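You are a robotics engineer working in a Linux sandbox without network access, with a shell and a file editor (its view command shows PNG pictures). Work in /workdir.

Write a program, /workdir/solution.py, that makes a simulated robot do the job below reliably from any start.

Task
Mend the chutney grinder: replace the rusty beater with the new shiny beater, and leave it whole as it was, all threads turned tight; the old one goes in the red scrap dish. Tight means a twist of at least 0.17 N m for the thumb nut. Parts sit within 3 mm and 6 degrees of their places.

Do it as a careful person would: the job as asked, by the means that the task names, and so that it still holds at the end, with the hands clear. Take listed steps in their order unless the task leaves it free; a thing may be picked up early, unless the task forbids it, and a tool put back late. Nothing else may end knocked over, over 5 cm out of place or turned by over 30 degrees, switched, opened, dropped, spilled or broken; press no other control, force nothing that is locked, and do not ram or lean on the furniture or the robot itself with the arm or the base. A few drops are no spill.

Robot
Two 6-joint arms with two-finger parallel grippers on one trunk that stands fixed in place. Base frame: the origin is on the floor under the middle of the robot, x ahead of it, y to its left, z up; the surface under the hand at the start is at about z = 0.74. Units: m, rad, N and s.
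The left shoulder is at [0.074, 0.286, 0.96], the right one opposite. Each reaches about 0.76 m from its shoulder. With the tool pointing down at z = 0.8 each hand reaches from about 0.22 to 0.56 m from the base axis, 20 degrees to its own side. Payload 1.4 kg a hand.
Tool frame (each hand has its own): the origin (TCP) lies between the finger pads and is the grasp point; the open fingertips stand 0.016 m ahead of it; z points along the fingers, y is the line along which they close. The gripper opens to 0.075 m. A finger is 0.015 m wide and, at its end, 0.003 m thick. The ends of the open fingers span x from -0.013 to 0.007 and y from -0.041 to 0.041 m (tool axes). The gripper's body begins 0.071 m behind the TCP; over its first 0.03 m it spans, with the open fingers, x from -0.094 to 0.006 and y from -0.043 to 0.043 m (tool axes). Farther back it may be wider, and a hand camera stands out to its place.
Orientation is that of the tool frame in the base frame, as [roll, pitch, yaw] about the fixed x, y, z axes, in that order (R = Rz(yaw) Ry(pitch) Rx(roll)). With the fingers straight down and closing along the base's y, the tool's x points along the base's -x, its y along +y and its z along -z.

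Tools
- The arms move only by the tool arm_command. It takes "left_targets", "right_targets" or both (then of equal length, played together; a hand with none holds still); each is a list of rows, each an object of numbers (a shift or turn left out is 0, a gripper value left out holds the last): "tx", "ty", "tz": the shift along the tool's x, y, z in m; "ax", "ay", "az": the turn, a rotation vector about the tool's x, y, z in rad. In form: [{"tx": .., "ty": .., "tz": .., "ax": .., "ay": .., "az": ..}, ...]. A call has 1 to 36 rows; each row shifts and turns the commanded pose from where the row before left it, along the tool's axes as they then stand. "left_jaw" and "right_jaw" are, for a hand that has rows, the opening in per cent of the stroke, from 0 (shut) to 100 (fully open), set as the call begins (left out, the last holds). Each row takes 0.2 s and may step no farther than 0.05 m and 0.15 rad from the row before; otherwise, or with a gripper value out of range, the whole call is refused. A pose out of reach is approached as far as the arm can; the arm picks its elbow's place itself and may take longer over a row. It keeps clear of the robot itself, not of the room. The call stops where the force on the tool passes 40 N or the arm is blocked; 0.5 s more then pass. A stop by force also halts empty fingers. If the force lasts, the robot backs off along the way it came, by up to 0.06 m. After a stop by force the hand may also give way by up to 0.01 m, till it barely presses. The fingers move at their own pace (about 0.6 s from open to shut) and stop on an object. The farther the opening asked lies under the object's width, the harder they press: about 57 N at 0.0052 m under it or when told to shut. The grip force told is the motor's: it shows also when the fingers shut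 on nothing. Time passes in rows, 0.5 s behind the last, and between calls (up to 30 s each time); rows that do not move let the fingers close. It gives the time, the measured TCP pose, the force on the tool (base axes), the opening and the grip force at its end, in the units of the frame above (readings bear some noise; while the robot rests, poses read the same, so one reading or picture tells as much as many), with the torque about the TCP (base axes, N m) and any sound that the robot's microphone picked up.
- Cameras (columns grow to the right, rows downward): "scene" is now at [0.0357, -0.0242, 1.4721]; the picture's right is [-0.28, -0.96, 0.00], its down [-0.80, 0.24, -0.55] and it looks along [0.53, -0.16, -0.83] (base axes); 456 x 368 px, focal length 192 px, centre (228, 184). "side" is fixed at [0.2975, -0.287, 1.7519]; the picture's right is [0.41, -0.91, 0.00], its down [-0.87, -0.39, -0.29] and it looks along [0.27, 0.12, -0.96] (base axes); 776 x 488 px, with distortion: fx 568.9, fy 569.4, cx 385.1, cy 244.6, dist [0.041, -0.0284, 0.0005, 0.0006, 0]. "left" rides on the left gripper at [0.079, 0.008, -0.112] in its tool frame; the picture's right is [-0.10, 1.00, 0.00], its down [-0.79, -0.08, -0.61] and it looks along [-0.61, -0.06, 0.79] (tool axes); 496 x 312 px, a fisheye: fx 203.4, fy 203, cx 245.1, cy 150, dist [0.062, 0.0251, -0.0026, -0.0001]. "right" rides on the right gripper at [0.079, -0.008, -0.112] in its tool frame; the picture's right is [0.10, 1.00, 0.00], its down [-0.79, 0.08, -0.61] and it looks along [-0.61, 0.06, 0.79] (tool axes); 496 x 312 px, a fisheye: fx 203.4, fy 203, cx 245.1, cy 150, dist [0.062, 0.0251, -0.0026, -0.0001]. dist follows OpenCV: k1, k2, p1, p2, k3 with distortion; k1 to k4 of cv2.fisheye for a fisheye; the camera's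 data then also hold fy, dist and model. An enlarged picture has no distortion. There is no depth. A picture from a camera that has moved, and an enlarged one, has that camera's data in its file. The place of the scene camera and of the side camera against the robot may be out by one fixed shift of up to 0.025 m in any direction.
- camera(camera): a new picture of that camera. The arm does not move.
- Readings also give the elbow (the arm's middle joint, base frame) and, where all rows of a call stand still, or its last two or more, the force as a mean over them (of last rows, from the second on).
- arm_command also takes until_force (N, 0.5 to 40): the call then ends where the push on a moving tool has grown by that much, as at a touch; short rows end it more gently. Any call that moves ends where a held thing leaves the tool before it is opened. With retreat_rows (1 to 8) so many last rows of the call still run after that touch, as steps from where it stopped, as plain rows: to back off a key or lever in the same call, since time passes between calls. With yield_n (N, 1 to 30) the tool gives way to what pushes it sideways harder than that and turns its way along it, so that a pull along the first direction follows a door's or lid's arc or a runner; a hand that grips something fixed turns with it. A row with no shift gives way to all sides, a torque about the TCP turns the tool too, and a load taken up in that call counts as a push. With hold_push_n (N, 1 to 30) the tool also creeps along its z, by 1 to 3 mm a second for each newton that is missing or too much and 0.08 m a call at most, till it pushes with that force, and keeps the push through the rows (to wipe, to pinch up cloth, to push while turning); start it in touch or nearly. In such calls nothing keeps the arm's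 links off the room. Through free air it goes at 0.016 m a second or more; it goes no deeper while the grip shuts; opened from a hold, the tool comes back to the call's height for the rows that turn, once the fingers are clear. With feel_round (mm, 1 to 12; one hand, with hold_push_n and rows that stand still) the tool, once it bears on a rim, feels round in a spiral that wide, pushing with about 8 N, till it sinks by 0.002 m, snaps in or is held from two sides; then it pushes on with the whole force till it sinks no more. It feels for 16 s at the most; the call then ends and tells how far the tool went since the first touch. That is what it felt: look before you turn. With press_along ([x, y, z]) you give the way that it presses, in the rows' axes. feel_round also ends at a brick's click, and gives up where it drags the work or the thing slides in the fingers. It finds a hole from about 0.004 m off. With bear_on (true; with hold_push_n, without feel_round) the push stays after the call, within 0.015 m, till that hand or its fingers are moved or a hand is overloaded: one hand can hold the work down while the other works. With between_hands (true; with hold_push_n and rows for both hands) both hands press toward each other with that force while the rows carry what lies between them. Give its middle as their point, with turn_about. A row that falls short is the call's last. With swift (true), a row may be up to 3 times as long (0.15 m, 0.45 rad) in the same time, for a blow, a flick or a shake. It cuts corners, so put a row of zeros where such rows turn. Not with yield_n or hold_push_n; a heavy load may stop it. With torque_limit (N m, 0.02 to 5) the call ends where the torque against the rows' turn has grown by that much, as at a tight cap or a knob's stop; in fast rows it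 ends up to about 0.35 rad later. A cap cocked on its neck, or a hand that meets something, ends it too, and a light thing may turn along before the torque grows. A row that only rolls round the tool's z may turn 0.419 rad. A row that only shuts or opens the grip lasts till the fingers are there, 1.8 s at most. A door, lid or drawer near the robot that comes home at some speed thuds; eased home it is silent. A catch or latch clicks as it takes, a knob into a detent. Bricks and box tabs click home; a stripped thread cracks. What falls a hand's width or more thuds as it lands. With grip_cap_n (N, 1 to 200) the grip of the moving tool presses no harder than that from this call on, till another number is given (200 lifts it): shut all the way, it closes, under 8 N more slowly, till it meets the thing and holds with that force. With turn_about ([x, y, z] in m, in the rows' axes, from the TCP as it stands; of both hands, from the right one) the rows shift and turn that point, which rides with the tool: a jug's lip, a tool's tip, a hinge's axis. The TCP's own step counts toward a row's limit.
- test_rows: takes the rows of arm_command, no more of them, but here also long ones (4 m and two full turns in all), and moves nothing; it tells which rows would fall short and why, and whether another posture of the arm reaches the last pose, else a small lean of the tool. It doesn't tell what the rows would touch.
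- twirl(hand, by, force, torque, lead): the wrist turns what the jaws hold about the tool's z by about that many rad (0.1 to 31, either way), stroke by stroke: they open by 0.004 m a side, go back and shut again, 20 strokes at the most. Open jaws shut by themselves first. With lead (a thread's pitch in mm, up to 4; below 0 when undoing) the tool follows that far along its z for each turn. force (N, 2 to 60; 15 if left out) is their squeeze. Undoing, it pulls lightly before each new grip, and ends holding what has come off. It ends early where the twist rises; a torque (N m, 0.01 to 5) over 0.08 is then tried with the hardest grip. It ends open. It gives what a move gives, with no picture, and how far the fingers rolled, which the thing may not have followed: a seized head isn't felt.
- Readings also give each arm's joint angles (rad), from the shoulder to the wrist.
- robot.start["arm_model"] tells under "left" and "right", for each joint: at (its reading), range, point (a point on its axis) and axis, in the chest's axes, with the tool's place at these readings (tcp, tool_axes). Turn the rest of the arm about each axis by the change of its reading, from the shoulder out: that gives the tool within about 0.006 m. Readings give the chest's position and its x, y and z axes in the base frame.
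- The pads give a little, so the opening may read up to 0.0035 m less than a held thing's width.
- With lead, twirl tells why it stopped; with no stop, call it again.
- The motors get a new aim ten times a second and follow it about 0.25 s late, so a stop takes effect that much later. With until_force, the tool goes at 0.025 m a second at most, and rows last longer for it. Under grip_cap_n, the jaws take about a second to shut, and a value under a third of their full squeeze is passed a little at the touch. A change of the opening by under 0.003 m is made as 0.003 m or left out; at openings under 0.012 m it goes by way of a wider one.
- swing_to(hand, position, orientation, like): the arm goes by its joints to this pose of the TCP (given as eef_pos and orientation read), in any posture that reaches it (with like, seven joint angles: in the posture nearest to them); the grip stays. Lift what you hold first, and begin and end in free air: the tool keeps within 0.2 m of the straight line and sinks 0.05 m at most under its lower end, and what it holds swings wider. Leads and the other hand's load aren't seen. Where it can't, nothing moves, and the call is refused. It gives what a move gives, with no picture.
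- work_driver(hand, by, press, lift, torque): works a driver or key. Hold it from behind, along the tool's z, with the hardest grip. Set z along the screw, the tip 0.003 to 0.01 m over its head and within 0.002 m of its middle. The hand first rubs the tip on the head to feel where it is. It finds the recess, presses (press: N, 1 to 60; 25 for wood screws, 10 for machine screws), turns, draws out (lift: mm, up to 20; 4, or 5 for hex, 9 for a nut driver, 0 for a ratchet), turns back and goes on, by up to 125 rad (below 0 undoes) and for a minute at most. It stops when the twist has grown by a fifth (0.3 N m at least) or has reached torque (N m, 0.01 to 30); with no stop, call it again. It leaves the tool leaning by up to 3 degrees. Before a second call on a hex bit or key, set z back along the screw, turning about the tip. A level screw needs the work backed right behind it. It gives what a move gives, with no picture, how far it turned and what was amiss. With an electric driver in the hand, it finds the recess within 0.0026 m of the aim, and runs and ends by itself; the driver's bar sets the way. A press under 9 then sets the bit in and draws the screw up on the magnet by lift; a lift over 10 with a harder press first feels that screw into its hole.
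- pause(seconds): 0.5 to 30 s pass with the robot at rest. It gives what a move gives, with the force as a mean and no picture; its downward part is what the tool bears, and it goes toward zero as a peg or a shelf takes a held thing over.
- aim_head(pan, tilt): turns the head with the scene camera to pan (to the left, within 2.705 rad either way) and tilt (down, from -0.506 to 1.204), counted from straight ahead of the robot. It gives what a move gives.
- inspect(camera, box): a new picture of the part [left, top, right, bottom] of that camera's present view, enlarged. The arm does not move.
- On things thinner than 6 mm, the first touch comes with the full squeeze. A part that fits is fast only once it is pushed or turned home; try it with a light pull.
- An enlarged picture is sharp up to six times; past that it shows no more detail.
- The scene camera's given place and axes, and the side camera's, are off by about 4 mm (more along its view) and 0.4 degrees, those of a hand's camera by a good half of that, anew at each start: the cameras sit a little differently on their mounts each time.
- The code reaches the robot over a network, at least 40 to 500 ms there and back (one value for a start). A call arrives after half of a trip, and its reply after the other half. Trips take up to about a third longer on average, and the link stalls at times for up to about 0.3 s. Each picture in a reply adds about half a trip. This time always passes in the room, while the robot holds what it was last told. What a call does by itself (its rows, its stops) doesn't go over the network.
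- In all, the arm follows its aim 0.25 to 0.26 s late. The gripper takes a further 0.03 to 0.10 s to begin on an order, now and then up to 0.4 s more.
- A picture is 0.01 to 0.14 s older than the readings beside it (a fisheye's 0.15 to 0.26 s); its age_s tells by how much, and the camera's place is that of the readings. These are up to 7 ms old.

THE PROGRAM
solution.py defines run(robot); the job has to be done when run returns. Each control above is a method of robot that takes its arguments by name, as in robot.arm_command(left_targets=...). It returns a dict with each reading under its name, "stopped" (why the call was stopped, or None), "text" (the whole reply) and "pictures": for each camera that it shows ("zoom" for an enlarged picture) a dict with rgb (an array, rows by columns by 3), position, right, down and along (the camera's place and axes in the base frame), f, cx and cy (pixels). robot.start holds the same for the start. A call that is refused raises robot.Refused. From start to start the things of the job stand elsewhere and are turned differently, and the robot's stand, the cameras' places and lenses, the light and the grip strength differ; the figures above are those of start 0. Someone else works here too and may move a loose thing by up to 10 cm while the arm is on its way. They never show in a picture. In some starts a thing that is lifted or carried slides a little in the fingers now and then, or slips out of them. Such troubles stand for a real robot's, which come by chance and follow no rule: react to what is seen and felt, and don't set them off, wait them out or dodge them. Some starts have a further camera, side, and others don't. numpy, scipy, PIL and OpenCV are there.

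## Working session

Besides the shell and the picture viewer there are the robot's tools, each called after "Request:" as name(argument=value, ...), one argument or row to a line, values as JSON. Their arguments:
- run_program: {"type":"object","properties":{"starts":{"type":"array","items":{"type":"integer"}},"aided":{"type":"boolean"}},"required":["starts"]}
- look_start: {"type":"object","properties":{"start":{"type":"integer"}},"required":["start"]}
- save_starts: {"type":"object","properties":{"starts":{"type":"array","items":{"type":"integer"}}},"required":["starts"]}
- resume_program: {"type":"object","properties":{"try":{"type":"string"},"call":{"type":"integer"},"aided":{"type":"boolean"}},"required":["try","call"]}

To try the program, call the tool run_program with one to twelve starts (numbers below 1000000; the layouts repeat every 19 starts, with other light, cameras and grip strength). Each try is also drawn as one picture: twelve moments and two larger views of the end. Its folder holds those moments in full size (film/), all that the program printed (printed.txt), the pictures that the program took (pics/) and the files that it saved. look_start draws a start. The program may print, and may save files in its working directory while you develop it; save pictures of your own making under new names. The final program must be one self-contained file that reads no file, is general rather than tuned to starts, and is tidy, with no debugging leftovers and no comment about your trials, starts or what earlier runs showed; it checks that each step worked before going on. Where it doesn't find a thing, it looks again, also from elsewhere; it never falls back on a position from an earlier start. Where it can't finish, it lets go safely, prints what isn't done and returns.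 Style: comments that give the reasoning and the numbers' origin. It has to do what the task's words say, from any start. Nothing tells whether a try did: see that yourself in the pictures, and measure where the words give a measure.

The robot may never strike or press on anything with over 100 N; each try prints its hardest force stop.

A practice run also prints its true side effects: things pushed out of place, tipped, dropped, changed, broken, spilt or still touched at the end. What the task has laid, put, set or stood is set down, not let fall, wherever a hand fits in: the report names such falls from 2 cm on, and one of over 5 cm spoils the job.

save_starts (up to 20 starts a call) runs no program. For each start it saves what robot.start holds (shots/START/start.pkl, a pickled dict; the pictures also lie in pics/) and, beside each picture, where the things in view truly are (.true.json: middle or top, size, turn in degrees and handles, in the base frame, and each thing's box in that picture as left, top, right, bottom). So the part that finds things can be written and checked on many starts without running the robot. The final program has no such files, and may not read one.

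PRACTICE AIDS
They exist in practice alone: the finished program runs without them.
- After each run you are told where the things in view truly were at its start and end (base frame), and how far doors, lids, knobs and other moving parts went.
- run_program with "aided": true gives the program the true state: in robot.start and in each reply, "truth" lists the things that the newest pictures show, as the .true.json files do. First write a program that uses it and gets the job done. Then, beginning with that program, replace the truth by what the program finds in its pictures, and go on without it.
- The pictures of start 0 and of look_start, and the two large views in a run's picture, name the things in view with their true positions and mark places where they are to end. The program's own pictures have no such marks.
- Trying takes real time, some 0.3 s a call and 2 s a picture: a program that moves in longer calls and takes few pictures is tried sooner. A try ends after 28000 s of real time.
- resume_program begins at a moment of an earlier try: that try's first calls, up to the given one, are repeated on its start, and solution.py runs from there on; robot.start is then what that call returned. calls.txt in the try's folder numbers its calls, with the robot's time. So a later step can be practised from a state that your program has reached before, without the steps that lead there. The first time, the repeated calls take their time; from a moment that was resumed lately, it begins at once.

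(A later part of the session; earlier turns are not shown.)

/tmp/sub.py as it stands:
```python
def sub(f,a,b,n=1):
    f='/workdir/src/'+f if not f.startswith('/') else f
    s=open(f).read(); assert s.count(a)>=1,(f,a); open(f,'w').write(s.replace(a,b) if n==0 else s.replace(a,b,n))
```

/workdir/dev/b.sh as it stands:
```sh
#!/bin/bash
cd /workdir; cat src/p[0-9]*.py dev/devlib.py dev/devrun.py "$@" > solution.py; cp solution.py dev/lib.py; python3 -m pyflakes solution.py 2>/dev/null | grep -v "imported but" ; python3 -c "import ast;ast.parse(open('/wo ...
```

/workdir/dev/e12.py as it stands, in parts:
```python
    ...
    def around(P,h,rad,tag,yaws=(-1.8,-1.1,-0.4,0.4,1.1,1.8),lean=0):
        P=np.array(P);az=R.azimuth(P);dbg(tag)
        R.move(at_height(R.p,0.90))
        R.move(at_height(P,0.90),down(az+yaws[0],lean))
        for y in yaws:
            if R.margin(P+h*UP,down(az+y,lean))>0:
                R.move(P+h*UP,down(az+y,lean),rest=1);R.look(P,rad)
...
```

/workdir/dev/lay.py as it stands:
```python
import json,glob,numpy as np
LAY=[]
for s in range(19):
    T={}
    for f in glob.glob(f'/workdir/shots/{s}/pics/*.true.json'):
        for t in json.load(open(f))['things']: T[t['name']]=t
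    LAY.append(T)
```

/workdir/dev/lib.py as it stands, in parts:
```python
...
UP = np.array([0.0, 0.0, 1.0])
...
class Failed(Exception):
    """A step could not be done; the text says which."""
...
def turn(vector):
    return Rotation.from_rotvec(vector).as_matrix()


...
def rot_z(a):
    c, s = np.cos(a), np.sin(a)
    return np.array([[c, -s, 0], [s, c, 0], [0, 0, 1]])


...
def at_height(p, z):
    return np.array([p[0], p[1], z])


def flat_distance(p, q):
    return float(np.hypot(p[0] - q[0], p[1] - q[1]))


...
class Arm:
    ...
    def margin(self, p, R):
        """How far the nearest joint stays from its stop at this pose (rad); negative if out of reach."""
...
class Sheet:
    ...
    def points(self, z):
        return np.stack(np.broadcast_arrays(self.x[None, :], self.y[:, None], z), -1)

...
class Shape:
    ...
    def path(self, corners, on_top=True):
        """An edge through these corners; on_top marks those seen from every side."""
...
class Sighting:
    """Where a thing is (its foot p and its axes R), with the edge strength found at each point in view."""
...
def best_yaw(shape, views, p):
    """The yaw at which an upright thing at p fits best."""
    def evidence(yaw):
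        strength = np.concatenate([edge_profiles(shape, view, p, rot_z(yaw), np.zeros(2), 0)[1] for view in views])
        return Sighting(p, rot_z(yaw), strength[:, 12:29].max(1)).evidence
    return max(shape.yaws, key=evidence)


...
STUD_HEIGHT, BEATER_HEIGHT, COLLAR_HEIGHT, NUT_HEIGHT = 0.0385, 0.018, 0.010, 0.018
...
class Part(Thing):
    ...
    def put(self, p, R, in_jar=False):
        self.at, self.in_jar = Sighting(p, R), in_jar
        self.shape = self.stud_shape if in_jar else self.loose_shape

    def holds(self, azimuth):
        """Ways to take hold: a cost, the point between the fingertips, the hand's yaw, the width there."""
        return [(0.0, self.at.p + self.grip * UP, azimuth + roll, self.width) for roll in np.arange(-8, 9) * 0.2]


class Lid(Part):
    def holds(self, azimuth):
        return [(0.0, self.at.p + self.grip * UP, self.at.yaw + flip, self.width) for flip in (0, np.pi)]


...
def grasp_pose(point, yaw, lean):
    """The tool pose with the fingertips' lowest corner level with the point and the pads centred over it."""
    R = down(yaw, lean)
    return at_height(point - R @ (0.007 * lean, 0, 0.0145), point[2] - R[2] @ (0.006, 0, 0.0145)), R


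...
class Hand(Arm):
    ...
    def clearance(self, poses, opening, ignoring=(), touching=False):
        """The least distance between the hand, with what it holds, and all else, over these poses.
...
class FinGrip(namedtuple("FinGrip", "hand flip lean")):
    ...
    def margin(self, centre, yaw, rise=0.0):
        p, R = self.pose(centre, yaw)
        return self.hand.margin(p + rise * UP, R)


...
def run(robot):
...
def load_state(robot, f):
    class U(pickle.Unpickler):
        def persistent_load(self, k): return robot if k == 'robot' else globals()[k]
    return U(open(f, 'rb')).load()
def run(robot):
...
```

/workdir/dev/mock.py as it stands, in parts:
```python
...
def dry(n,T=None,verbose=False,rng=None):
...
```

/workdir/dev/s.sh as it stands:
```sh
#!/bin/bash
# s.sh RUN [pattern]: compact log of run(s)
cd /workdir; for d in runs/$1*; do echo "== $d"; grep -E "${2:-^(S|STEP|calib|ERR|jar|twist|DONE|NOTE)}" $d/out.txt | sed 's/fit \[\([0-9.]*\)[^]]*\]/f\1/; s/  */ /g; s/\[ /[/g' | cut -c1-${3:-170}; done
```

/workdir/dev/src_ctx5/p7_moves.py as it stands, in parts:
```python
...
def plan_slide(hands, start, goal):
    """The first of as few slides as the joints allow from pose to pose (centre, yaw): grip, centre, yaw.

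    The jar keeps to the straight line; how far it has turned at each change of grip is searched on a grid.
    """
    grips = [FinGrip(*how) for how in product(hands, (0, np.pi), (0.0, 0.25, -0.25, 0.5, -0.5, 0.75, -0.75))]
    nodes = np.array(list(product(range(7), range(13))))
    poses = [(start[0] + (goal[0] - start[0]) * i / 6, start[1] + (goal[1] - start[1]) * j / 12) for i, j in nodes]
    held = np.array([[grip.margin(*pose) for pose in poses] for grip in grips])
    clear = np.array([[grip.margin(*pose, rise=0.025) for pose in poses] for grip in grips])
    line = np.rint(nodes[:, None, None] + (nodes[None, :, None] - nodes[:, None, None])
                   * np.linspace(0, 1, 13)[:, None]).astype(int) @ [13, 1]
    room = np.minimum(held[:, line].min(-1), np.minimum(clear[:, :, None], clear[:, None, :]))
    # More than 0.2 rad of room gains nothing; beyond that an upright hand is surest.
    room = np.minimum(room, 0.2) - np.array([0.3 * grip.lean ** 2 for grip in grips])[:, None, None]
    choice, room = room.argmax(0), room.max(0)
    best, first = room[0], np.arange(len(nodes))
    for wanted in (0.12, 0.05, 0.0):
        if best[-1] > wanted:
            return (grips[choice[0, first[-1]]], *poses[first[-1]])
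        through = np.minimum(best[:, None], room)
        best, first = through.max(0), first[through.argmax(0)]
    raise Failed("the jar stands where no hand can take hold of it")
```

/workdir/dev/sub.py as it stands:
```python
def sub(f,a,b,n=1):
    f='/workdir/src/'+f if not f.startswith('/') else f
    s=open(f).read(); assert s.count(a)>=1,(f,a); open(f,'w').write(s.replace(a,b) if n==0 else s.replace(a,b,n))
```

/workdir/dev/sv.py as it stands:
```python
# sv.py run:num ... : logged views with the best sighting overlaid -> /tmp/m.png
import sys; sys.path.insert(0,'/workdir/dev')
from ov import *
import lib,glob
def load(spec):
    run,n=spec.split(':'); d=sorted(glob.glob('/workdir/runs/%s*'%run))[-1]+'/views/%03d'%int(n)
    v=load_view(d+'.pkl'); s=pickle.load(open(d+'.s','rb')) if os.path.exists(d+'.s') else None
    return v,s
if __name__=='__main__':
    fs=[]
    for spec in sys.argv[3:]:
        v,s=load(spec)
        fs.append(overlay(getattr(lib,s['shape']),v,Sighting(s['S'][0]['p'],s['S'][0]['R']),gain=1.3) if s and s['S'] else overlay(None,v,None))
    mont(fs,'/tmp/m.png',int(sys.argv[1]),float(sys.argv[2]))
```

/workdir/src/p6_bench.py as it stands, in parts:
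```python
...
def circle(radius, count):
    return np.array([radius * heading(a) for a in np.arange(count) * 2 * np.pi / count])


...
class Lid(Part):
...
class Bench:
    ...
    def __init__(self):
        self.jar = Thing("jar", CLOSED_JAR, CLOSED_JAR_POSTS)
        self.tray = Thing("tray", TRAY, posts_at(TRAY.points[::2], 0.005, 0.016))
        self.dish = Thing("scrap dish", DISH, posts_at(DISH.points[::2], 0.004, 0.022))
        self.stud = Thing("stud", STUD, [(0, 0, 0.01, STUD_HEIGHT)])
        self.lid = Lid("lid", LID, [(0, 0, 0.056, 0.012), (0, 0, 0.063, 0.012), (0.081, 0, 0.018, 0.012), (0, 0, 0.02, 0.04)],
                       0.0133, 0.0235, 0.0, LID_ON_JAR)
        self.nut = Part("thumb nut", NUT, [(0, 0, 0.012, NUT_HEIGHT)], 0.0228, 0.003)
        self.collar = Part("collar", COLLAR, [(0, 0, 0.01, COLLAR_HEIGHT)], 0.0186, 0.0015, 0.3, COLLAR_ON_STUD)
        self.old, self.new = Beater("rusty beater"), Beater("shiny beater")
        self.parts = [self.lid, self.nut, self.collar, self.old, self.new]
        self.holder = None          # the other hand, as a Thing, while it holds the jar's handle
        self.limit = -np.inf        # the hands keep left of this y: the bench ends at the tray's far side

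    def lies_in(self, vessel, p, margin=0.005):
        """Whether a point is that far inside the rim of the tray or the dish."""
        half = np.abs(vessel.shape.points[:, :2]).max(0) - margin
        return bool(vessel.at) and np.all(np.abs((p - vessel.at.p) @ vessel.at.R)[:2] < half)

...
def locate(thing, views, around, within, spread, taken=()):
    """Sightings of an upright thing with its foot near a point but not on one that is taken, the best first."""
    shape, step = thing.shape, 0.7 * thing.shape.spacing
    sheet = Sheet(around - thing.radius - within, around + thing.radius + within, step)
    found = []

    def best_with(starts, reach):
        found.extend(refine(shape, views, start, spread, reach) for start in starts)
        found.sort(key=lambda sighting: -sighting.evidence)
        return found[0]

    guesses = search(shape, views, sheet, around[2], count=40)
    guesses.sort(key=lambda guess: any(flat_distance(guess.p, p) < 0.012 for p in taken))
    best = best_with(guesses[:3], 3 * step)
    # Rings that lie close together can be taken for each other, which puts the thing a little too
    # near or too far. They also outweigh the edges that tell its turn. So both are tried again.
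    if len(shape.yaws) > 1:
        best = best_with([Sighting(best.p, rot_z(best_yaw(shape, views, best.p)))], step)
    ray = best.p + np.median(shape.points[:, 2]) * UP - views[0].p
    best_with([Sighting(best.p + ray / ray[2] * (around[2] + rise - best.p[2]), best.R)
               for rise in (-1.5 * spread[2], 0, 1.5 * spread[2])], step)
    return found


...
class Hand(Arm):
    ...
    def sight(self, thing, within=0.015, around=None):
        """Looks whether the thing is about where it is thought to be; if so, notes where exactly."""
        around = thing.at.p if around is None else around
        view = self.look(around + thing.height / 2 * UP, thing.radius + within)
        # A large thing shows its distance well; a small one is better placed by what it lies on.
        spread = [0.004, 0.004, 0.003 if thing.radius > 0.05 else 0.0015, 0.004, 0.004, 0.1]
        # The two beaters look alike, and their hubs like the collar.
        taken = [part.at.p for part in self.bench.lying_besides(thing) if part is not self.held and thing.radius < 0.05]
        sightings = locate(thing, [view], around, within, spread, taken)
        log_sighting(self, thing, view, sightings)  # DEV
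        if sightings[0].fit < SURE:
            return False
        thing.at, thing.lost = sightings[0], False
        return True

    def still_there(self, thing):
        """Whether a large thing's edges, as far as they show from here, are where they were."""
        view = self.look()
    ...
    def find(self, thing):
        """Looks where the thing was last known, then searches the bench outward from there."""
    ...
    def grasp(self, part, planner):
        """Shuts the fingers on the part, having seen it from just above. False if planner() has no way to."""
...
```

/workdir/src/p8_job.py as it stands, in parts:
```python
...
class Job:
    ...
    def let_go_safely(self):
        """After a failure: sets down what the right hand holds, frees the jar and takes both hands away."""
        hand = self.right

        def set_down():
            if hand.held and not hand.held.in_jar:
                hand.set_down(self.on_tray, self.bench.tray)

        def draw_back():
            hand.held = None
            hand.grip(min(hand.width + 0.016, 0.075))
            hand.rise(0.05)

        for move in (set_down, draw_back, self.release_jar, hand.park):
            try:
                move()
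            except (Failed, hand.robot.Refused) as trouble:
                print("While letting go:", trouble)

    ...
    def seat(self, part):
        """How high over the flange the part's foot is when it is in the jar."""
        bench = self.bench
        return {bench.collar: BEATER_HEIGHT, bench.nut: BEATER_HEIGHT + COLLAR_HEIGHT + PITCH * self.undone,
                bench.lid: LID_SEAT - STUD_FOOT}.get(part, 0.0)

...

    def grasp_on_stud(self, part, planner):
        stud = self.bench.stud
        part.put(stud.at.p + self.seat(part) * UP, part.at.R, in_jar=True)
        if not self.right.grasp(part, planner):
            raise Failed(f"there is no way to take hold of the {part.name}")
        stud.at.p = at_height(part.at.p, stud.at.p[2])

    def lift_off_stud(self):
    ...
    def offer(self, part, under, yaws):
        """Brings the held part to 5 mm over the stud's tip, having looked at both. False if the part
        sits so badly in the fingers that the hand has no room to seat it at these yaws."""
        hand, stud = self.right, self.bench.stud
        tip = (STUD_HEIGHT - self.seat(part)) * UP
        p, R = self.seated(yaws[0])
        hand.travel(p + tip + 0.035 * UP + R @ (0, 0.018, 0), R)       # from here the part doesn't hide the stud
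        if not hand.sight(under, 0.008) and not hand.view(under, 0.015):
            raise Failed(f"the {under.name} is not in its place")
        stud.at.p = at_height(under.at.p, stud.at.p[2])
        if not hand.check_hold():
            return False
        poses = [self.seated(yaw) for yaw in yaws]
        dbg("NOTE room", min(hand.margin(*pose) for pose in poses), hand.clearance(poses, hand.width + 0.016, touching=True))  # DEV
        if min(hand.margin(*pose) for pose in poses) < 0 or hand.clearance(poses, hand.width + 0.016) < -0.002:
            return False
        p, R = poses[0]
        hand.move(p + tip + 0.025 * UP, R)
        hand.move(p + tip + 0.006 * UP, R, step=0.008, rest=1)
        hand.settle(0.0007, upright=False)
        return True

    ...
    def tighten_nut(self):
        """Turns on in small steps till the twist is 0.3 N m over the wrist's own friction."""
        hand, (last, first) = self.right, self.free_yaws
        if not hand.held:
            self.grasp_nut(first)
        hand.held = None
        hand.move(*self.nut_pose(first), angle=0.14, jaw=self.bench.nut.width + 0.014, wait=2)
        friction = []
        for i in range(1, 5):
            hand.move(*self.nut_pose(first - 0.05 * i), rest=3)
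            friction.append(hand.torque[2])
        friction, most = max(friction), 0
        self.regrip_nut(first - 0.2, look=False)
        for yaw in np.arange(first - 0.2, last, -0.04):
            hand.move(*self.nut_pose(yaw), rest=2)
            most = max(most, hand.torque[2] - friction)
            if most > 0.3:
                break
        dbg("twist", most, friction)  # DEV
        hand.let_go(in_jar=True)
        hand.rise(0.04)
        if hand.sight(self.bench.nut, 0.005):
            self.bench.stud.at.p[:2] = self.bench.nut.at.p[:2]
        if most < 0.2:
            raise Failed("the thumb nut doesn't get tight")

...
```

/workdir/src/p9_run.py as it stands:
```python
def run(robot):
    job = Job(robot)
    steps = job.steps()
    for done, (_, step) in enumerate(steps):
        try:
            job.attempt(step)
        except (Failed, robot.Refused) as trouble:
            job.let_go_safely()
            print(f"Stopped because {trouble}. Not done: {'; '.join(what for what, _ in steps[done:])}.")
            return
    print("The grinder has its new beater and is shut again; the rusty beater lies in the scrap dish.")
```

```bash
cd /workdir && grep '^4 ' /tmp/a.txt | cut -c1-500; cat > /tmp/m1.py <<'E'
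import sys; sys.path.insert(0,'/workdir/dev')
import mock,lib
from lib import *
ps=lib.plan_slide
def P(h,a,b):
    r=ps(h,a,b); print(a,b,'->',r[0].hand.hand,r[0][1:],r[1:]); return r
lib.plan_slide=P
mock.dry(4)
E
python3 /tmp/m1.py | cut -c1-200 | head -8
```

```text
4 |1 G[L0.50 r-0.3 m0.62 c69] P[L0.50 r0.0 m0.82 c19] |2 jar:lf-0.25 jar:rf0.50 |3 vis:jar0.55 |4 G[L0.00 r-1.4 m0.42 c39] P[L0.00 r-0.3 m0.86 c13] |5 P[L0.00 r0.0 m0.83 c15] |6 G[L0.30 r0.0 m1.01 c9] P[L0.30 r0.0 m0.69 c13] |7 G[L0.38 r0.2 m1.16 c4] P[L0.75 r0.0 m0.36 c18 fall5] |8 G[L0.38 r0.0 m0.96 c18] room1.16/4 |9 G[L0.30 r0.0 m0.69 c13] room1.01/9 |10 G[L0.00 r0.2 m0.82 c13] room0.30/7 |11 |12 G[L0.00 r-0.3 m0.86 c14] |13 jar:rf0.00 jar:rf0.00 jar:rf0.00 jar:rf0.00 jar:rf0.00 jar:rf0.00 j
(array([0.4939, 0.0646, 0.    ]), np.float64(-1.9198621771937625)) (array([ 0.41, -0.09,  0.  ]), np.float64(-3.961897402027128)) -> left (3.141592653589793, -0.25) (array([0.4799, 0.0388, 0.    ]), n
(array([0.4799, 0.0388, 0.    ]), np.float64(-1.9198621771937625)) (array([ 0.41, -0.09,  0.  ]), np.float64(-3.961897402027128)) -> right (3.141592653589793, 0.5) (array([ 0.41, -0.09,  0.  ]), np.fl
(array([ 0.41, -0.09,  0.  ]), np.float64(-3.961897402027128)) (array([0.4939, 0.0646, 0.    ]), np.float64(-1.9198621771937625)) -> right (3.141592653589793, 0.0) (array([ 0.41, -0.09,  0.  ]), np.fl
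(array([ 0.41, -0.09,  0.  ]), np.float64(-1.9198621771937625)) (array([0.4939, 0.0646, 0.    ]), np.float64(-1.9198621771937625)) -> right (3.141592653589793, 0.0) (array([ 0.41, -0.09,  0.  ]), np.f
(array([ 0.41, -0.09,  0.  ]), np.float64(-1.9198621771937625)) (array([0.4939, 0.0646, 0.    ]), np.float64(-1.9198621771937625)) -> right (3.141592653589793, 0.0) (array([ 0.41, -0.09,  0.  ]), np.f
(array([ 0.41, -0.09,  0.  ]), np.float64(-1.9198621771937625)) (array([0.4939, 0.0646, 0.    ]), np.float64(-1.9198621771937625)) -> right (3.141592653589793, 0.0) (array([ 0.41, -0.09,  0.  ]), np.f
(array([ 0.41, -0.09,  0.  ]), np.float64(-1.9198621771937625)) (array([0.4939, 0.0646, 0.    ]), np.float64(-1.9198621771937625)) -> right (3.141592653589793, 0.0) (array([ 0.41, -0.09,  0.  ]), np.f
(array([ 0.41, -0.09,  0.  ]), np.float64(-1.9198621771937625)) (array([0.4939, 0.0646, 0.    ]), np.float64(-1.9198621771937625)) -> right (3.141592653589793, 0.0) (array([ 0.41, -0.09,  0.  ]), np.f
```

```bash
cd /workdir && cat > /tmp/e.py <<'E'
import sys; sys.path.insert(0,'/workdir/dev')
from sub import sub
sub('p7_moves.py','''    best, first = room[0], np.arange(len(nodes))
    for wanted in (0.12, 0.05, 0.0):
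        if best[-1] > wanted:
            return (grips[choice[0, first[-1]]], *poses[first[-1]])
        through = np.minimum(best[:, None], room)
        best, first = through.max(0), first[through.argmax(0)]
    raise Failed("the jar stands where no hand can take hold of it")
''','''    best, first, ways = room[0], np.arange(len(nodes)), []
    for changes in range(3):
        if best[-1] > 0:        # a change of grip has to gain 0.03 rad where room is short
            ways.append((min(best[-1], 0.12) - 0.03 * changes, first[-1]))
        through = np.minimum(best[:, None], room)
        best, first = through.max(0), first[through.argmax(0)]
    if not ways:
        raise Failed("the jar stands where no hand can take hold of it")
    node = max(ways)[1]
    return (grips[choice[0, node]], *poses[node])
''')
E
python3 /tmp/e.py; dev/b.sh; (python3 dev/mock.py 0 1 2 3 4 5 6 7 8 9 > /tmp/a.txt 2>&1 & python3 dev/mock.py 10 11 12 13 14 15 16 17 18 > /tmp/b.txt 2>&1; wait); grep -c FAILED /tmp/a.txt /tmp/b.txt; cat /tmp/a.txt /tmp/b.txt | sed 's/|1 .*|2/|2/; s/|3 .*|13/|13/' | cut -c1-250
```

```text
/tmp/a.txt:0
/tmp/b.txt:0
0 |2 jar:rf0.00 |13 jar:rf0.00 worst 0.14 0.10 t625 looks44 cpu4
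1 |2 jar:rf0.00 |13 jar:rf0.00 worst 0.14 0.10 t613 looks44 cpu5
2 |2 jar:lf-0.25 jar:rf0.25 |13 jar:rf0.25 jar:lf-0.25 worst 0.11 0.10 t657 looks48 cpu5
3 |2 jar:lf0.25 jar:rf0.25 |13 jar:rf0.25 jar:lf0.25 worst 0.11 0.10 t665 looks48 cpu5
4 |2 jar:lf-0.25 jar:rf0.50 |13 jar:rf0.00 jar:lf-0.25 worst 0.10 0.10 t654 looks48 cpu5
5 |2 jar:rf0.25 |13 jar:rf0.25 worst 0.14 0.10 t615 looks44 cpu5
6 |2 jar:rf0.00 |13 jar:rf0.00 worst 0.14 0.13 t614 looks44 cpu4
7 |2 jar:rf0.50 |13 jar:rf0.50 worst 0.14 0.10 t616 looks44 cpu5
8 |2 jar:rf0.00 |13 jar:rf0.00 worst 0.14 0.10 t614 looks44 cpu4
9 |2 jar:rf0.00 |13 jar:rf0.00 worst 0.14 0.10 t624 looks44 cpu5
10 |2 jar:rf0.50 |13 jar:rf0.50 worst 0.14 0.10 t612 looks44 cpu4
11 |2 jar:lf0.25 jar:rf0.25 |13 jar:rf0.25 jar:lf0.25 worst 0.12 0.10 t667 looks48 cpu6
12 |2 jar:lf0.00 jar:rf0.50 |13 jar:rf0.50 jar:lf0.00 worst 0.10 0.10 t656 looks48 cpu5
13 |2 jar:rf0.25 |13 jar:rf0.25 worst 0.14 0.10 t612 looks44 cpu5
14 |2 jar:rf0.25 |13 jar:rf0.25 worst 0.14 0.10 t617 looks44 cpu5
15 |2 jar:rf0.25 |13 jar:rf0.25 worst 0.14 0.10 t612 looks44 cpu5
16 |2 jar:rf0.00 |13 jar:rf0.00 worst 0.14 0.10 t625 looks44 cpu5
17 |2 jar:rf0.25 |13 jar:rf0.25 worst 0.14 0.10 t617 looks44 cpu5
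18 |2 jar:lf0.50 jar:rf0.50 |13 jar:rf0.25 jar:lf0.50 worst 0.10 0.10 t663 looks48 cpu5
```

Request:
run_program(
  starts=[18],
  aided=true,
)

```text
start 18: the program ran to its end; ended at 586 s after 261 calls; force stops 0; side effects: none; picture: runs/041_start18/film.png
truly, at the start (base frame, m): chutney jar middle [0.518, 0.094, 0.795], turned -79.0 degrees; shiny beater middle [0.757, -0.155, 0.749], turned -160.0 degrees; thumb nut middle [0.513, 0.117, 0.827], turned -79.0 degrees; chutney jar lid middle [0.517, 0.1, 0.864], turned -79.0 degrees; rusty beater middle [0.513, 0.117, 0.799], turned -79.0 degrees; scrap dish top [0.791, -0.342, 0.744], turned 41.0 degrees; pressing disc middle [0.428, 0.362, 0.769], turned -90.0 degrees; red gift box right front ear middle [0.404, 0.655, 0.741], turned to -0.0 degrees (shut 90.0, open 0.0); filter lid middle [0.423, 0.262, 0.753], turned -90.0 degrees; red gift box right inner wall middle [0.493, 0.568, 0.741], turned to 0.0 degrees (shut 90.0, open 0.0); pierced cup middle [0.523, 0.362, 0.773], turned -90.0 degrees; red gift box right wall top middle [0.493, 0.605, 0.741], turned to 0.0 degrees (shut 90.0, open 0.0); red gift box right outer wall middle [0.493, 0.642, 0.741], turned to -0.0 degrees (shut 90.0, open 0.0); filter pot middle [0.523, 0.257, 0.775], turned -90.0 degrees; red gift box front wall middle [0.403, 0.765, 0.741], turned to 0.0 degrees (shut 90.0, open 0.0); brass tray middle [0.498, -0.333, 0.748], turned -90.0 degrees
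truly, at the end (base frame, m): chutney jar middle [0.444, -0.066, 0.795], turned 136.0 degrees; shiny beater middle [0.56, -0.276, 0.753], turned -143.0 degrees; sealing collar middle [0.46, -0.266, 0.749], turned 157.0 degrees; thumb nut middle [0.417, -0.265, 0.753], turned 174.0 degrees; chutney jar lid middle [0.469, -0.353, 0.764], turned 155.0 degrees; rusty beater middle [0.461, -0.082, 0.799], turned 136.0 degrees; scrap dish top [0.791, -0.342, 0.744], turned 41.0 degrees; pressing disc middle [0.428, 0.362, 0.769], turned -90.0 degrees; filter lid middle [0.423, 0.262, 0.753], turned -90.0 degrees; brass tray middle [0.498, -0.333, 0.748], turned -90.0 degrees; pierced cup middle [0.523, 0.362, 0.773], turned -90.0 degrees; filter pot middle [0.523, 0.257, 0.775], turned -90.0 degrees; red gift box right inner wall middle [0.493, 0.568, 0.741], turned to 0.0 degrees (shut 90.0, open 0.0)
truly, parts that move: red gift box right front ear turns from 90 (shut) to 0 (open) degrees: -0 at the start, -0 to -0 on the way, -0 at the end; red gift box right inner wall turns from 90 (shut) to 0 (open) degrees: 0 at the start, 0 to 0 on the way, 0 at the end; red gift box right wall top turns from 90 (shut) to 0 (open) degrees: 0 at the start, 0 to 0 on the way, 0 at the end; red gift box right outer wall turns from 90 (shut) to 0 (open) degrees: -0 at the start, -0 to -0 on the way, -0 at the end; red gift box front wall turns from 90 (shut) to 0 (open) degrees: 0 at the start, 0 to 0 on the way, 0 at the end
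failed at put the rusty beater in the scrap dish self.free_yaws, 0))
    ~~~~~~~~~~~~~~~~~~^^^^^^^^^^^^^^^^^^^^^^^^^^^^^^^^^^^^^^^^^^^^^^^^^^^^^^^^^^^^^^^^^^^^^^
  File "solution.py", line 1691, in grasp_on_stud
    raise Failed(f"there is no way to take hold of the {part.name}")
<run_path>.Failed: there is no way to take hold of the rusty beater
```

Request:
run_program(
  starts=[4],
  aided=true,
)

```text
start 4: the program ran to its end; ended at 976 s after 500 calls; force stops 0; side effects: none; picture: runs/042_start4/film.png
truly, at the start (base frame, m): chutney jar middle [0.486, 0.043, 0.795], turned -110.0 degrees; shiny beater middle [0.602, -0.151, 0.749], turned 86.0 degrees; thumb nut middle [0.494, 0.064, 0.827], turned -110.0 degrees; chutney jar lid middle [0.488, 0.048, 0.864], turned -110.0 degrees; rusty beater middle [0.494, 0.064, 0.799], turned -110.0 degrees; scrap dish top [0.714, -0.282, 0.744], turned 40.0 degrees; pressing disc middle [0.328, 0.362, 0.769], turned -90.0 degrees; pierced cup middle [0.423, 0.362, 0.773], turned -90.0 degrees; red gift box right inner wall middle [0.393, 0.568, 0.741], turned to 0.0 degrees (shut 90.0, open 0.0); filter lid middle [0.323, 0.262, 0.753], turned -90.0 degrees; red gift box right wall top middle [0.393, 0.605, 0.741], turned to 0.0 degrees (shut 90.0, open 0.0); red gift box right front ear middle [0.304, 0.655, 0.741], turned to -0.0 degrees (shut 90.0, open 0.0); brass tray middle [0.398, -0.333, 0.748], turned -90.0 degrees; filter pot middle [0.423, 0.257, 0.775], turned -90.0 degrees; red gift box right outer wall middle [0.393, 0.642, 0.741], turned to -0.0 degrees (shut 90.0, open 0.0); red gift box right back ear middle [0.482, 0.655, 0.741], turned to 0.0 degrees (shut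 90.0, open 0.0)
truly, at the end (base frame, m): chutney jar middle [0.485, 0.039, 0.795], turned -111.0 degrees; shiny beater middle [0.493, 0.06, 0.799], turned -109.0 degrees; sealing collar middle [0.493, 0.061, 0.813], turned 176.0 degrees; thumb nut middle [0.493, 0.061, 0.827], turned -34.0 degrees; chutney jar lid middle [0.487, 0.045, 0.864], turned -110.0 degrees; rusty beater middle [0.715, -0.28, 0.753], turned 90.0 degrees; scrap dish top [0.714, -0.282, 0.744], turned 40.0 degrees; pressing disc middle [0.328, 0.362, 0.769], turned -90.0 degrees; filter lid middle [0.323, 0.262, 0.753], turned -90.0 degrees; pierced cup middle [0.423, 0.362, 0.773], turned -90.0 degrees; filter pot middle [0.423, 0.257, 0.775], turned -90.0 degrees; brass tray middle [0.398, -0.333, 0.748], turned -90.0 degrees; red gift box right inner wall middle [0.393, 0.568, 0.741], turned to 0.0 degrees (shut 90.0, open 0.0); red gift box right wall top middle [0.393, 0.605, 0.741], turned to 0.0 degrees (shut 90.0, open 0.0); red gift box right front ear middle [0.304, 0.655, 0.741], turned to -0.0 degrees (shut 90.0, open 0.0); napkin middle [0.632, 0.313, 0.758], its own corners [[0.551, 0.354, 0.741], [0.606, 0.26, 0.741], [0.758, 0.276, 0.741], [0.608, 0.364, 0.747]], 20% lying open
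truly, parts that move: red gift box right inner wall turns from 90 (shut) to 0 (open) degrees: 0 at the start, 0 to 0 on the way, 0 at the end; red gift box right wall top turns from 90 (shut) to 0 (open) degrees: 0 at the start, 0 to 0 on the way, 0 at the end; red gift box right front ear turns from 90 (shut) to 0 (open) degrees: -0 at the start, -0 to -0 on the way, -0 at the end; red gift box right outer wall turns from 90 (shut) to 0 (open) degrees: -0 at the start, -0 to -0 on the way, -0 at the end; red gift box right back ear turns from 90 (shut) to 0 (open) degrees: 0 at the start, 0 to 0 on the way, 0 at the end
done
```

```bash
cd /workdir; ls -ld --time-style=full-iso runs/04*; dev/s.sh 041 '^(ERR|NOTE|twist|DONE|.*Failed|jar|S .*(tray|dish|rusty))'; dev/s.sh 042 '^(ERR|NOTE|twist|DONE|.*Failed|jar|S .*(tray|dish|rusty))'
```

```text
drwxr-xr-x 5 agent agent 4096 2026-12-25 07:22:25.152494280 +0000 runs/040_start0
drwxr-xr-x 5 agent agent 4096 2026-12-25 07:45:49.104553497 +0000 runs/040_start1
drwxr-xr-x 5 agent agent 4096 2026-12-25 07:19:29.120486855 +0000 runs/040_start2
drwxr-xr-x 5 agent agent 4096 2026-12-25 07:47:21.392557389 +0000 runs/040_start3
drwxr-xr-x 5 agent agent 4096 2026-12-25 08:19:02.904637592 +0000 runs/041_start18
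drwxr-xr-x 5 agent agent 4096 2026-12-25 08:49:04.548713582 +0000 runs/042_start4
== runs/041_start18
S r v- tray [0.4988 -0.333 0.7382] y0 t1.4 f1.02 dguess dtrue [0.8 0. -1.8] y-90 t0
S r v- tray [0.4988 -0.333 0.74 ] y0 t0.0 f1.02 dguess dtrue [0.8 0. -0. ] y-90 t0
S r v- scrap dish [0.7923 -0.3406 0.7361] y41 t0.1 f0.86 dguess dtrue [1.3 1.4 -3.9] y0 t0
S r v28 tray [0.4996 -0.333 0.7448] y1 t0.1 f1.01 dguess [0.8 -0. 4.8] dtrue [1.6 -0. 4.8] y-89 t0
jar move left False 0 0.5 [0.5085 0.1151 0. ] -1.3824980310334105 -> [0.4811 0.0126 0. ] -1.5974479786162203
jar move right False 3.141592653589793 0.5 [0.4844 0.0176 0. ] -1.5888223160338053 -> [0.4538 -0.09 0. ] -3.961897402027128
S r v38 tray [0.4982 -0.3304 0.7432] y0 t0.0 f0.87 dguess [-0.6 2.5 3.2] dtrue [0.2 2.6 3.2] y-90 t0
S r v45 tray [0.4992 -0.3313 0.7427] y0 t0.1 f0.94 dguess [0.4 1.7 2.7] dtrue [1.2 1.7 2.7] y-90 t0
S r v48 tray [0.4994 -0.3306 0.7433] y0 t0.1 f0.92 dguess [0.6 2.3 3.3] dtrue [1.4 2.4 3.3] y-90 t0
ERROR Traceback (most recent call last):
 raise Failed(f"there is no way to take hold of the {part.name}")
<run_path>.Failed: there is no way to take hold of the rusty beater
== runs/042_start4
S r v- tray [0.3977 -0.3367 0.7412] y0 t1.2 f1.03 dguess dtrue [-0.3 -3.7 1.2] y-90 t0
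S r v- tray [0.3977 -0.3367 0.7401] y0 t0.0 f1.03 dguess dtrue [-0.3 -3.7 0.1] y-90 t0
S r v- scrap dish [0.714 -0.2835 0.7358] y40 t0.1 f0.88 dguess dtrue [-0. -1.5 -4.2] y0 t0
S r v28 tray [0.3994 -0.3338 0.7426] y0 t0.1 f0.92 dguess [1.7 2.9 2.6] dtrue [1.4 -0.8 2.6] y-90 t0
jar move left False 3.141592653589793 -0.25 [0.4909 0.0617 0. ] -1.9332375949322271 -> [0.4775 0.0364 0. ] -1.9332375949322271
jar move right False 3.141592653589793 0.5 [0.4809 0.0392 0. ] -1.9208700667474523 -> [0.41 -0.09 0. ] -3.961897402027128
S r v37 tray [0.3966 -0.3351 0.7433] y0 t0.0 f0.92 dguess [-1.1 1.6 3.3] dtrue [-1.4 -2.1 3.3] y-90 t0
S r v43 tray [0.3998 -0.3349 0.7415] y0 t0.0 f0.94 dguess [2.1 1.8 1.5] dtrue [1.8 -1.9 1.5] y-90 t0
S r v48 tray [0.3996 -0.3346 0.7421] y-0 t0.1 f0.93 dguess [1.9 2.1 2.1] dtrue [1.6 -1.6 2.1] y90 t0
S r v49 rusty beater [0.4052 -0.088 0.7905] y134 t0.4 f0.56 dguess [-1.3 2.4 1. ] dtrue [-2.8 -0. 0.5] y1 t0
S r v50 scrap dish [0.7134 -0.2819 0.7425] y40 t0.3 f0.92 dguess [-0.5 1.6 2.5] dtrue [-0.6 0.1 2.5] y0 t0
S r v51 rusty beater* [0.7138 -0.2814 0.7741] y90 t21.3 f0.76 dguess [1.3 -0.2 0.4] dtrue [2.8 -1.4 3.1] y0 t21
S r v52 scrap dish [0.7195 -0.2834 0.7408] y40 t0.3 f0.81 dguess [6.1 -1.5 -1.7] dtrue [5.5 -1.4 0.8] y-0 t0
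S r v53 rusty beater [0.7153 -0.2818 0.7483] y90 t0.6 f0.68 dguess [0.5 -0.1 4.3] dtrue [0.3 -1.8 4.3] y-0 t0
NOTE room 1.119626364852371 0.00490108139159102
NOTE room 0.9636173285397487 0.008235924856798289
NOTE room 0.28435047695530313 0.006521572627418689
twist 0.32 0.06
jar move right False 3.141592653589793 0.0 [0.4032 -0.0907 0. ] -3.9648801057195215 -> [0.4032 -0.0907 0. ] -2.092703605357076
jar move left False 3.141592653589793 -0.25 [0.3997 -0.0921 0. ] -2.1111801902088585 -> [0.4911 0.0567 0. ] -1.9225057416877624
DONE
```

```bash
cd /workdir; for d in runs/040* runs/041* runs/042* runs/037*; do echo $d $(stat -c %y $d/views/001.pkl | cut -c12-19) $(stat -c %y $d/state_01.pkl | cut -c12-19) $(stat -c %y $d/state_05.pkl 2>/dev/null| cut -c12-19) $(stat -c %y $d/state_06.pkl 2>/dev/null| cut -c12-19) $(stat -c %y $d/out.txt | cut -c12-19) $(tail -1 $d/calls.txt | cut -c1-40); done; ls -la runs/042*/ | head -30; dev/s.sh 041 'S |STEP' | tail -12; uptime
```

```text
runs/040_start0 07:15:02 07:17:27 07:21:14 07:21:42 136 268.4 s arm_command
runs/040_start1 07:15:01 07:17:27 07:20:41 07:30:14 07:45:11 441 911.1 s arm_command
runs/040_start2 07:15:02 07:17:07 07:19:09 111 195.2 s inspect
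runs/040_start3 07:15:02 07:17:23 07:21:58 07:31:13 07:46:49 488 1024.7 s arm_command
runs/041_start18 08:03:42 08:05:18 08:08:56 08:17:26 08:18:36 261 585.3 s arm_command
runs/042_start4 08:19:32 08:20:57 08:23:51 08:31:54 08:48:35 500 975.6 s arm_command
runs/037_start5 06:15:39 06:17:17 06:20:09 06:27:54 06:43:00 461 852.8 s arm_command
total 85716
drwxr-xr-x  5 agent agent    4096 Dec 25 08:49 .
drwxr-xr-x 51 agent agent    4096 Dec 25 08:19 ..
-rw-r--r--  1 agent agent   11345 Jan  1  1970 calls.txt
-rw-r--r--  1 agent agent  216557 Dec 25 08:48 cmds.pkl
drwxr-xr-x  2 agent agent    4096 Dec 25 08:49 film
-rw-r--r--  1 agent agent 1105654 Jan  1  1970 film.png
-rw-r--r--  1 agent agent   69747 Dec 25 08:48 out.txt
drwxr-xr-x  2 agent agent    4096 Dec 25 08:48 pics
-rw-r--r--  1 agent agent       5 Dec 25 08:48 printed.txt
-rw-r--r--  1 agent agent  101895 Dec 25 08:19 solution.py
-rw-r--r--  1 agent agent 6621537 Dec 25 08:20 state_01.pkl
-rw-r--r--  1 agent agent 6624165 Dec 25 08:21 state_02.pkl
-rw-r--r--  1 agent agent 6624800 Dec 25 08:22 state_03.pkl
-rw-r--r--  1 agent agent 6631746 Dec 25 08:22 state_04.pkl
-rw-r--r--  1 agent agent 6631574 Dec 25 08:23 state_05.pkl
-rw-r--r--  1 agent agent 6632179 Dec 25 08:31 state_06.pkl
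-rw-r--r--  1 agent agent 6632180 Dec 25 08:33 state_07.pkl
-rw-r--r--  1 agent agent 6631613 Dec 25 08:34 state_08.pkl
-rw-r--r--  1 agent agent 6632555 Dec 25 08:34 state_09.pkl
-rw-r--r--  1 agent agent 6632159 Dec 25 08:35 state_10.pkl
-rw-r--r--  1 agent agent 6631996 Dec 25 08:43 state_11.pkl
-rw-r--r--  1 agent agent 6631834 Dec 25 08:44 state_12.pkl
-rw-r--r--  1 agent agent 6630249 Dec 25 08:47 state_13.pkl
drwxr-xr-x  2 agent agent    4096 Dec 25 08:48 views
S r v39 thumb nut [0.4548 -0.0818 0.8186] y-2 t0.1 f0.81 dguess [7.8 -3.7 -1.3] dtrue [-3.2 3.2 0.6] y43 t0
S r v40 thumb nut [0.4559 -0.0842 0.8191] y-2 t0.1 f0.78 dguess [1.1 -2.5 0.5] dtrue [-2.1 0.8 1.1] y43 t0
S r v41 thumb nut [0.4563 -0.0829 0.8214] y1 t0.6 f0.69 dguess [0.3 1.3 0.2] dtrue [-1.7 2.1 1.4] y-20 t0
S r v42 thumb nut [0.4576 -0.0826 0.8232] y3 t0.3 f0.69 dguess [1.3 0.4 -0.4] dtrue [-1.4 1.4 1.2] y-83 t0
S r v43 thumb nut [0.4588 -0.0804 0.8249] y-5 t0.4 f0.73 dguess [1.2 2.2 -0.4] dtrue [-1.2 1.6 0.9] y24 t0
S r v44 thumb nut* [0.4136 -0.2609 0.7707] y78 t1.0 f0.69 dguess [0.3 1.3 0.1] dtrue [-2.4 3.1 0.7] y84 t0
S r v45 tray [0.4992 -0.3313 0.7427] y0 t0.1 f0.94 dguess [0.4 1.7 2.7] dtrue [1.2 1.7 2.7] y-90 t0
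STEP 6 take off the collar t540.6 cpu 63
S r v46 collar [0.4591 -0.0809 0.8094] y2 t0.4 f0.78 dguess [3.2 3.3 -0.5] dtrue [-1.9 1.1 1.4] y46 t0
S r v47 collar* [0.4597 -0.2628 0.7688] y25 t0.5 f0.72 dguess [1.1 1.2 -1. ] dtrue [-1.3 3.2 -0.2] y48 t1
S r v48 tray [0.4994 -0.3306 0.7433] y0 t0.1 f0.92 dguess [0.6 2.3 3.3] dtrue [1.4 2.4 3.3] y-90 t0
STEP 7 put the rusty beater in the scrap dish t567.9 cpu 64
 08:49:38 up  6:23,  0 users,  load average: 0.42, 0.14, 0.07
```

```bash
cd /workdir
dev/s.sh 041 'S |STEP' | sed -n 8,24p; cat > /tmp/g.py <<'E'
import sys; sys.path.insert(0,'/workdir/dev')
from lib import *
class R: pass
t,i,j=load_state(R,'/workdir/runs/041_start18/state_07.pkl')
b,h=j.bench,j.right; old=b.old
old.put(b.stud.at.p,old.at.R,True)
print(b.jar.at.p,np.degrees(b.jar.at.yaw),b.stud.at.p,j.free_yaws)
for cost,point,yaw,w in old.holds(0)[:2]:
    p,Rr=grasp_pose(point,yaw,0.38); print(yaw,h.margin(p,Rr),h.clearance([(p,Rr)],0.033,[old],True))
E
python3 /tmp/g.py
```

```text
STEP 1 lay the shiny beater ready t90.0 cpu 37
S r v- shiny beater [0.756 -0.153 0.74 ] y20 t0.0 f0.0 dguess dtrue [-1. 2. 0.] y0 t0
S r v25 shiny beater [0.7571 -0.1501 0.743 ] y20 t0.1 f0.69 dguess [1.1 2.9 3. ] dtrue [0.1 4.9 3. ] y0 t0
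S r v26 shiny beater [0.7566 -0.1506 0.7443] y20 t1.0 f0.7 dguess [-0.5 -0.6 1.3] dtrue [-0.4 4.4 4.3] y-0 t0
S r v27 shiny beater* [0.5406 -0.2763 0.7678] y39 t2.7 f0.68 dguess [3.2 -1.7 0.1] dtrue [-2.4 1.7 0.8] y2 t1
S r v28 tray [0.4996 -0.333 0.7448] y1 t0.1 f1.01 dguess [0.8 -0. 4.8] dtrue [1.6 -0. 4.8] y-89 t0
STEP 2 bring the jar between the hands t159.0 cpu 42
S l v29 jar [0.5097 0.1091 0.7427] y-80 t0.4 f0.7 dguess [1.2 -6. 2.7] dtrue [-4. -7.5 3.2] y-1 t0
S l v30 jar [0.4844 0.0176 0.7429] y-91 t0.5 f0.68 dguess [0.8 1.2 2.9] dtrue [-4.6 -7.4 3.4] y-1 t0
S r v31 jar [0.486 0.0283 0.7434] y-93 t0.4 f0.65 dguess [1.5 10.7 0.5] dtrue [-3. 3.3 3.9] y-3 t0
S r v32 jar [0.4567 -0.0854 0.7427] y134 t0.4 f0.73 dguess [1.8 2.3 2.7] dtrue [-0.2 0.2 3.2] y0 t0
STEP 3 hold the jar t226.1 cpu 52
S l v33 jar [0.4512 -0.0933 0.7438] y134 t0.3 f0.63 dguess [-5.5 -7.9 1.1] dtrue [-5.8 -7.7 4.3] y-0 t0
S r v34 jar [0.447 -0.078 0.7439] y134 t0.2 f0.48 dguess [-4.2 15.2 0.1] dtrue [-10. 7.5 4.4] y-0 t0
STEP 4 take off the lid t257.5 cpu 57
S r v35 lid [0.4539 -0.0835 0.8459] y134 t0.6 f0.74 dguess [6.9 -5.5 -2. ] dtrue [-2.9 2.7 1.9] y0 t0
S r v36 lid [0.4551 -0.0853 0.8461] y134 t0.5 f0.73 dguess [1.2 -1.8 0.2] dtrue [-1.8 0.9 2.1] y0 t0
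[ 0.447  -0.078   0.7439] 133.56299142565257 [ 0.4591 -0.0809  0.7919] (np.float64(-1.3188860408094074), np.float64(1.3311139591905925))
3.901910285985489 -0.8441141328912183 -0.002762646718253251
0.7603176323956959 1.0197566577010058 -0.001758492962285293
```

```bash
cd /workdir; grep "v34 jar" runs/041*/out.txt; python3 dev/sv.py 3 1.0 041:34 041:35 041:33
```

```text
S r v34 jar [ 0.447  -0.078   0.7439] y134 t0.2 fit [0.48, 0.47, 0.47, 0.47, 0.43, 0.39, 0.36] dguess [-4.2 15.2  0.1] dtrue [-10.    7.5   4.4] y-0 t0
```

View /tmp/m.png

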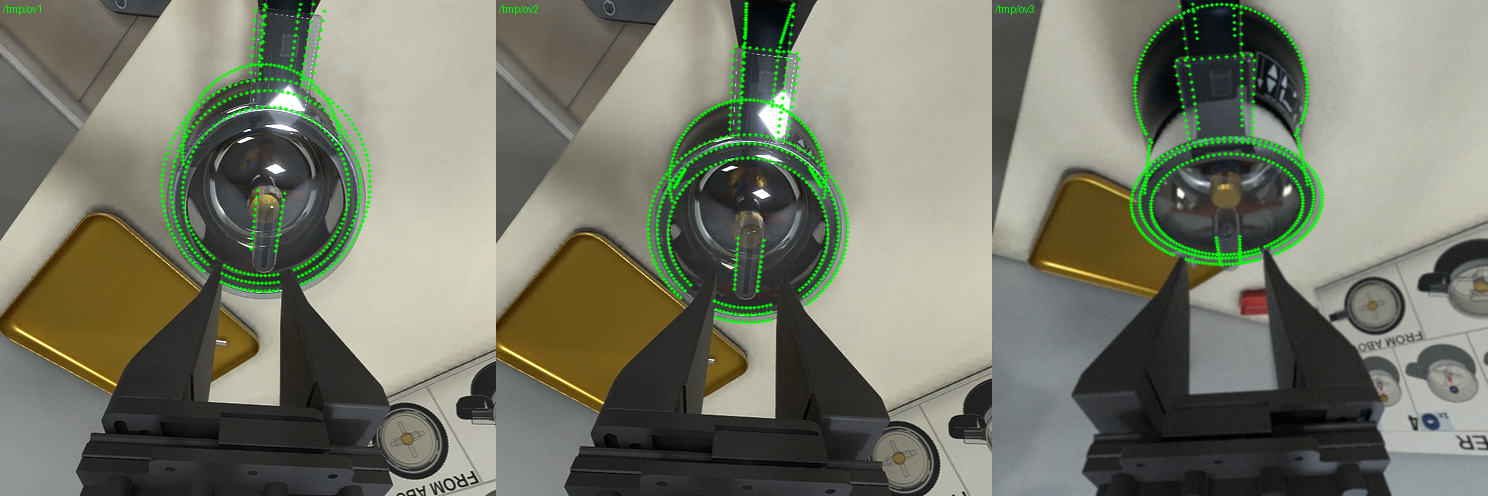

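```bash
cd /workdir; cat > /tmp/e.py <<'E'
import sys; sys.path.insert(0,'/workdir/dev')
from sub import sub
f='p6_bench.py'
sub(f,'''    # Rings that lie close together can be taken for each other, which puts the thing a little too
    # near or too far. They also outweigh the edges that tell its turn. So both are tried again.
    if len(shape.yaws) > 1:
        best = best_with([Sighting(best.p, rot_z(best_yaw(shape, views, best.p)))], step)
    ray = best.p + np.median(shape.points[:, 2]) * UP - views[0].p
    best_with([Sighting(best.p + ray / ray[2] * (around[2] + rise - best.p[2]), best.R)
               for rise in (-1.5 * spread[2], 0, 1.5 * spread[2])], step)
    return found
''','''    # Rings that lie close together can be taken for each other, which puts the thing a little aside,
    # too near or too far. They also outweigh the edges that tell its turn. So all that is tried again.
    for _ in range(3):
        before = best
        if len(shape.yaws) > 1:
            best = best_with([Sighting(best.p, rot_z(best_yaw(shape, views, best.p)))], step)
        ray = best.p + np.median(shape.points[:, 2]) * UP - views[0].p
        level = best.p + ray / ray[2] * (around[2] - best.p[2])
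        shifts = [rise * ray / ray[2] for rise in (-1.5 * spread[2], 0, 1.5 * spread[2])]
        shifts += list(circle(3 * step, 6)) if len(views) == 1 else []
        best = best_with([Sighting(level + shift, rot_z(best.yaw)) for shift in shifts], 1.5 * step)
        if flat_distance(best.p, before.p) < step:
            break
    return found
''')
f='p8_job.py'
sub(f,'''    def grasp_on_stud(self, part, planner):
        stud = self.bench.stud
        part.put(stud.at.p + self.seat(part) * UP, part.at.R, in_jar=True)
        if not self.right.grasp(part, planner):
            raise Failed(f"there is no way to take hold of the {part.name}")
        stud.at.p = at_height(part.at.p, stud.at.p[2])
''','''    def grasp_on_stud(self, part, planner):
        part.put(self.bench.stud.at.p + self.seat(part) * UP, part.at.R, in_jar=True)
        if not self.right.grasp(part, planner):
            raise Failed(f"there is no way to take hold of the {part.name}")
''')
sub(f,'''        stud.at.p = at_height(under.at.p, stud.at.p[2])
''','')
sub(f,'''        hand, stud = self.right, self.bench.stud
        tip = (STUD_HEIGHT''','''        hand = self.right
        tip = (STUD_HEIGHT''')
sub(f,'''        if hand.sight(self.bench.nut, 0.005):
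            self.bench.stud.at.p[:2] = self.bench.nut.at.p[:2]
''','''        if not hand.sight(self.bench.nut, 0.005):
            hand.find(self.bench.nut)
''')
f='p6_bench.py'
sub(f,'''        thing.at, thing.lost = sightings[0], False
        return True
''','''        thing.at, thing.lost = sightings[0], False
        if thing.in_jar:
            self.bench.centre_jar_on(thing.at.p)
        return True
''')
sub(f,'''    def lies_in(self, vessel''','''    def centre_jar_on(self, p):
        """The held jar gives way by some millimetres as it is worked on; all that is in it tells by how much."""
        for thing in [self.jar, self.stud] + [part for part in self.parts if part.in_jar]:
            thing.at.p[:2] = p[:2]

    def lies_in(self, vessel''')
sub(f,'''        self.lid = Lid(''','''        self.stud.in_jar = True
        self.lid = Lid(''')
E
python3 /tmp/e.py; dev/b.sh; time python3 dev/reg.py '.' 040 041 042 037 | cut -c1-150
```

```text
s/040_start3 48 r BEATER_ON_STUD [-4.   1.2  2.4] y1 f0.54 e97/27 BAD
s/040_start3 49 r DISH [-0.1  5.7  7. ] y0 f0.89 e87/78 BAD
s/040_start3 65 r LID [1.3 1.7 5.1] y1 f0.86 e211/190 BAD
s/037_start5 29 r CLOSED_JAR [-1.2 -8.7  4.8] y0 f0.75 e244/210 BAD
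s/037_start5 34 r LID [  2.4 -12.  -18.5] y-2 f0.63 e126/116 BAD
s/037_start5 44 r DISH [ 4.2 -8.7  0.4] y1 f0.90 e86/75 BAD
s/037_start5 52 r NUT [-43.5   7.3  -1.9] y0 f0.78 e103/-6 BAD
s/037_start5 53 r NUT [-59.1  20.3  -4.6] y0 f0.20 e-17/-19 BAD
s/037_start5 54 r NUT [-29.   21.5  -1.9] y0 f0.10 e-37/-39 BAD
s/037_start5 55 r NUT [-59.5  25.4   0.2] y0 f0.28 e-0/-6 BAD
real	2m47.134s
user	2m43.472s
sys	0m1.078s
```

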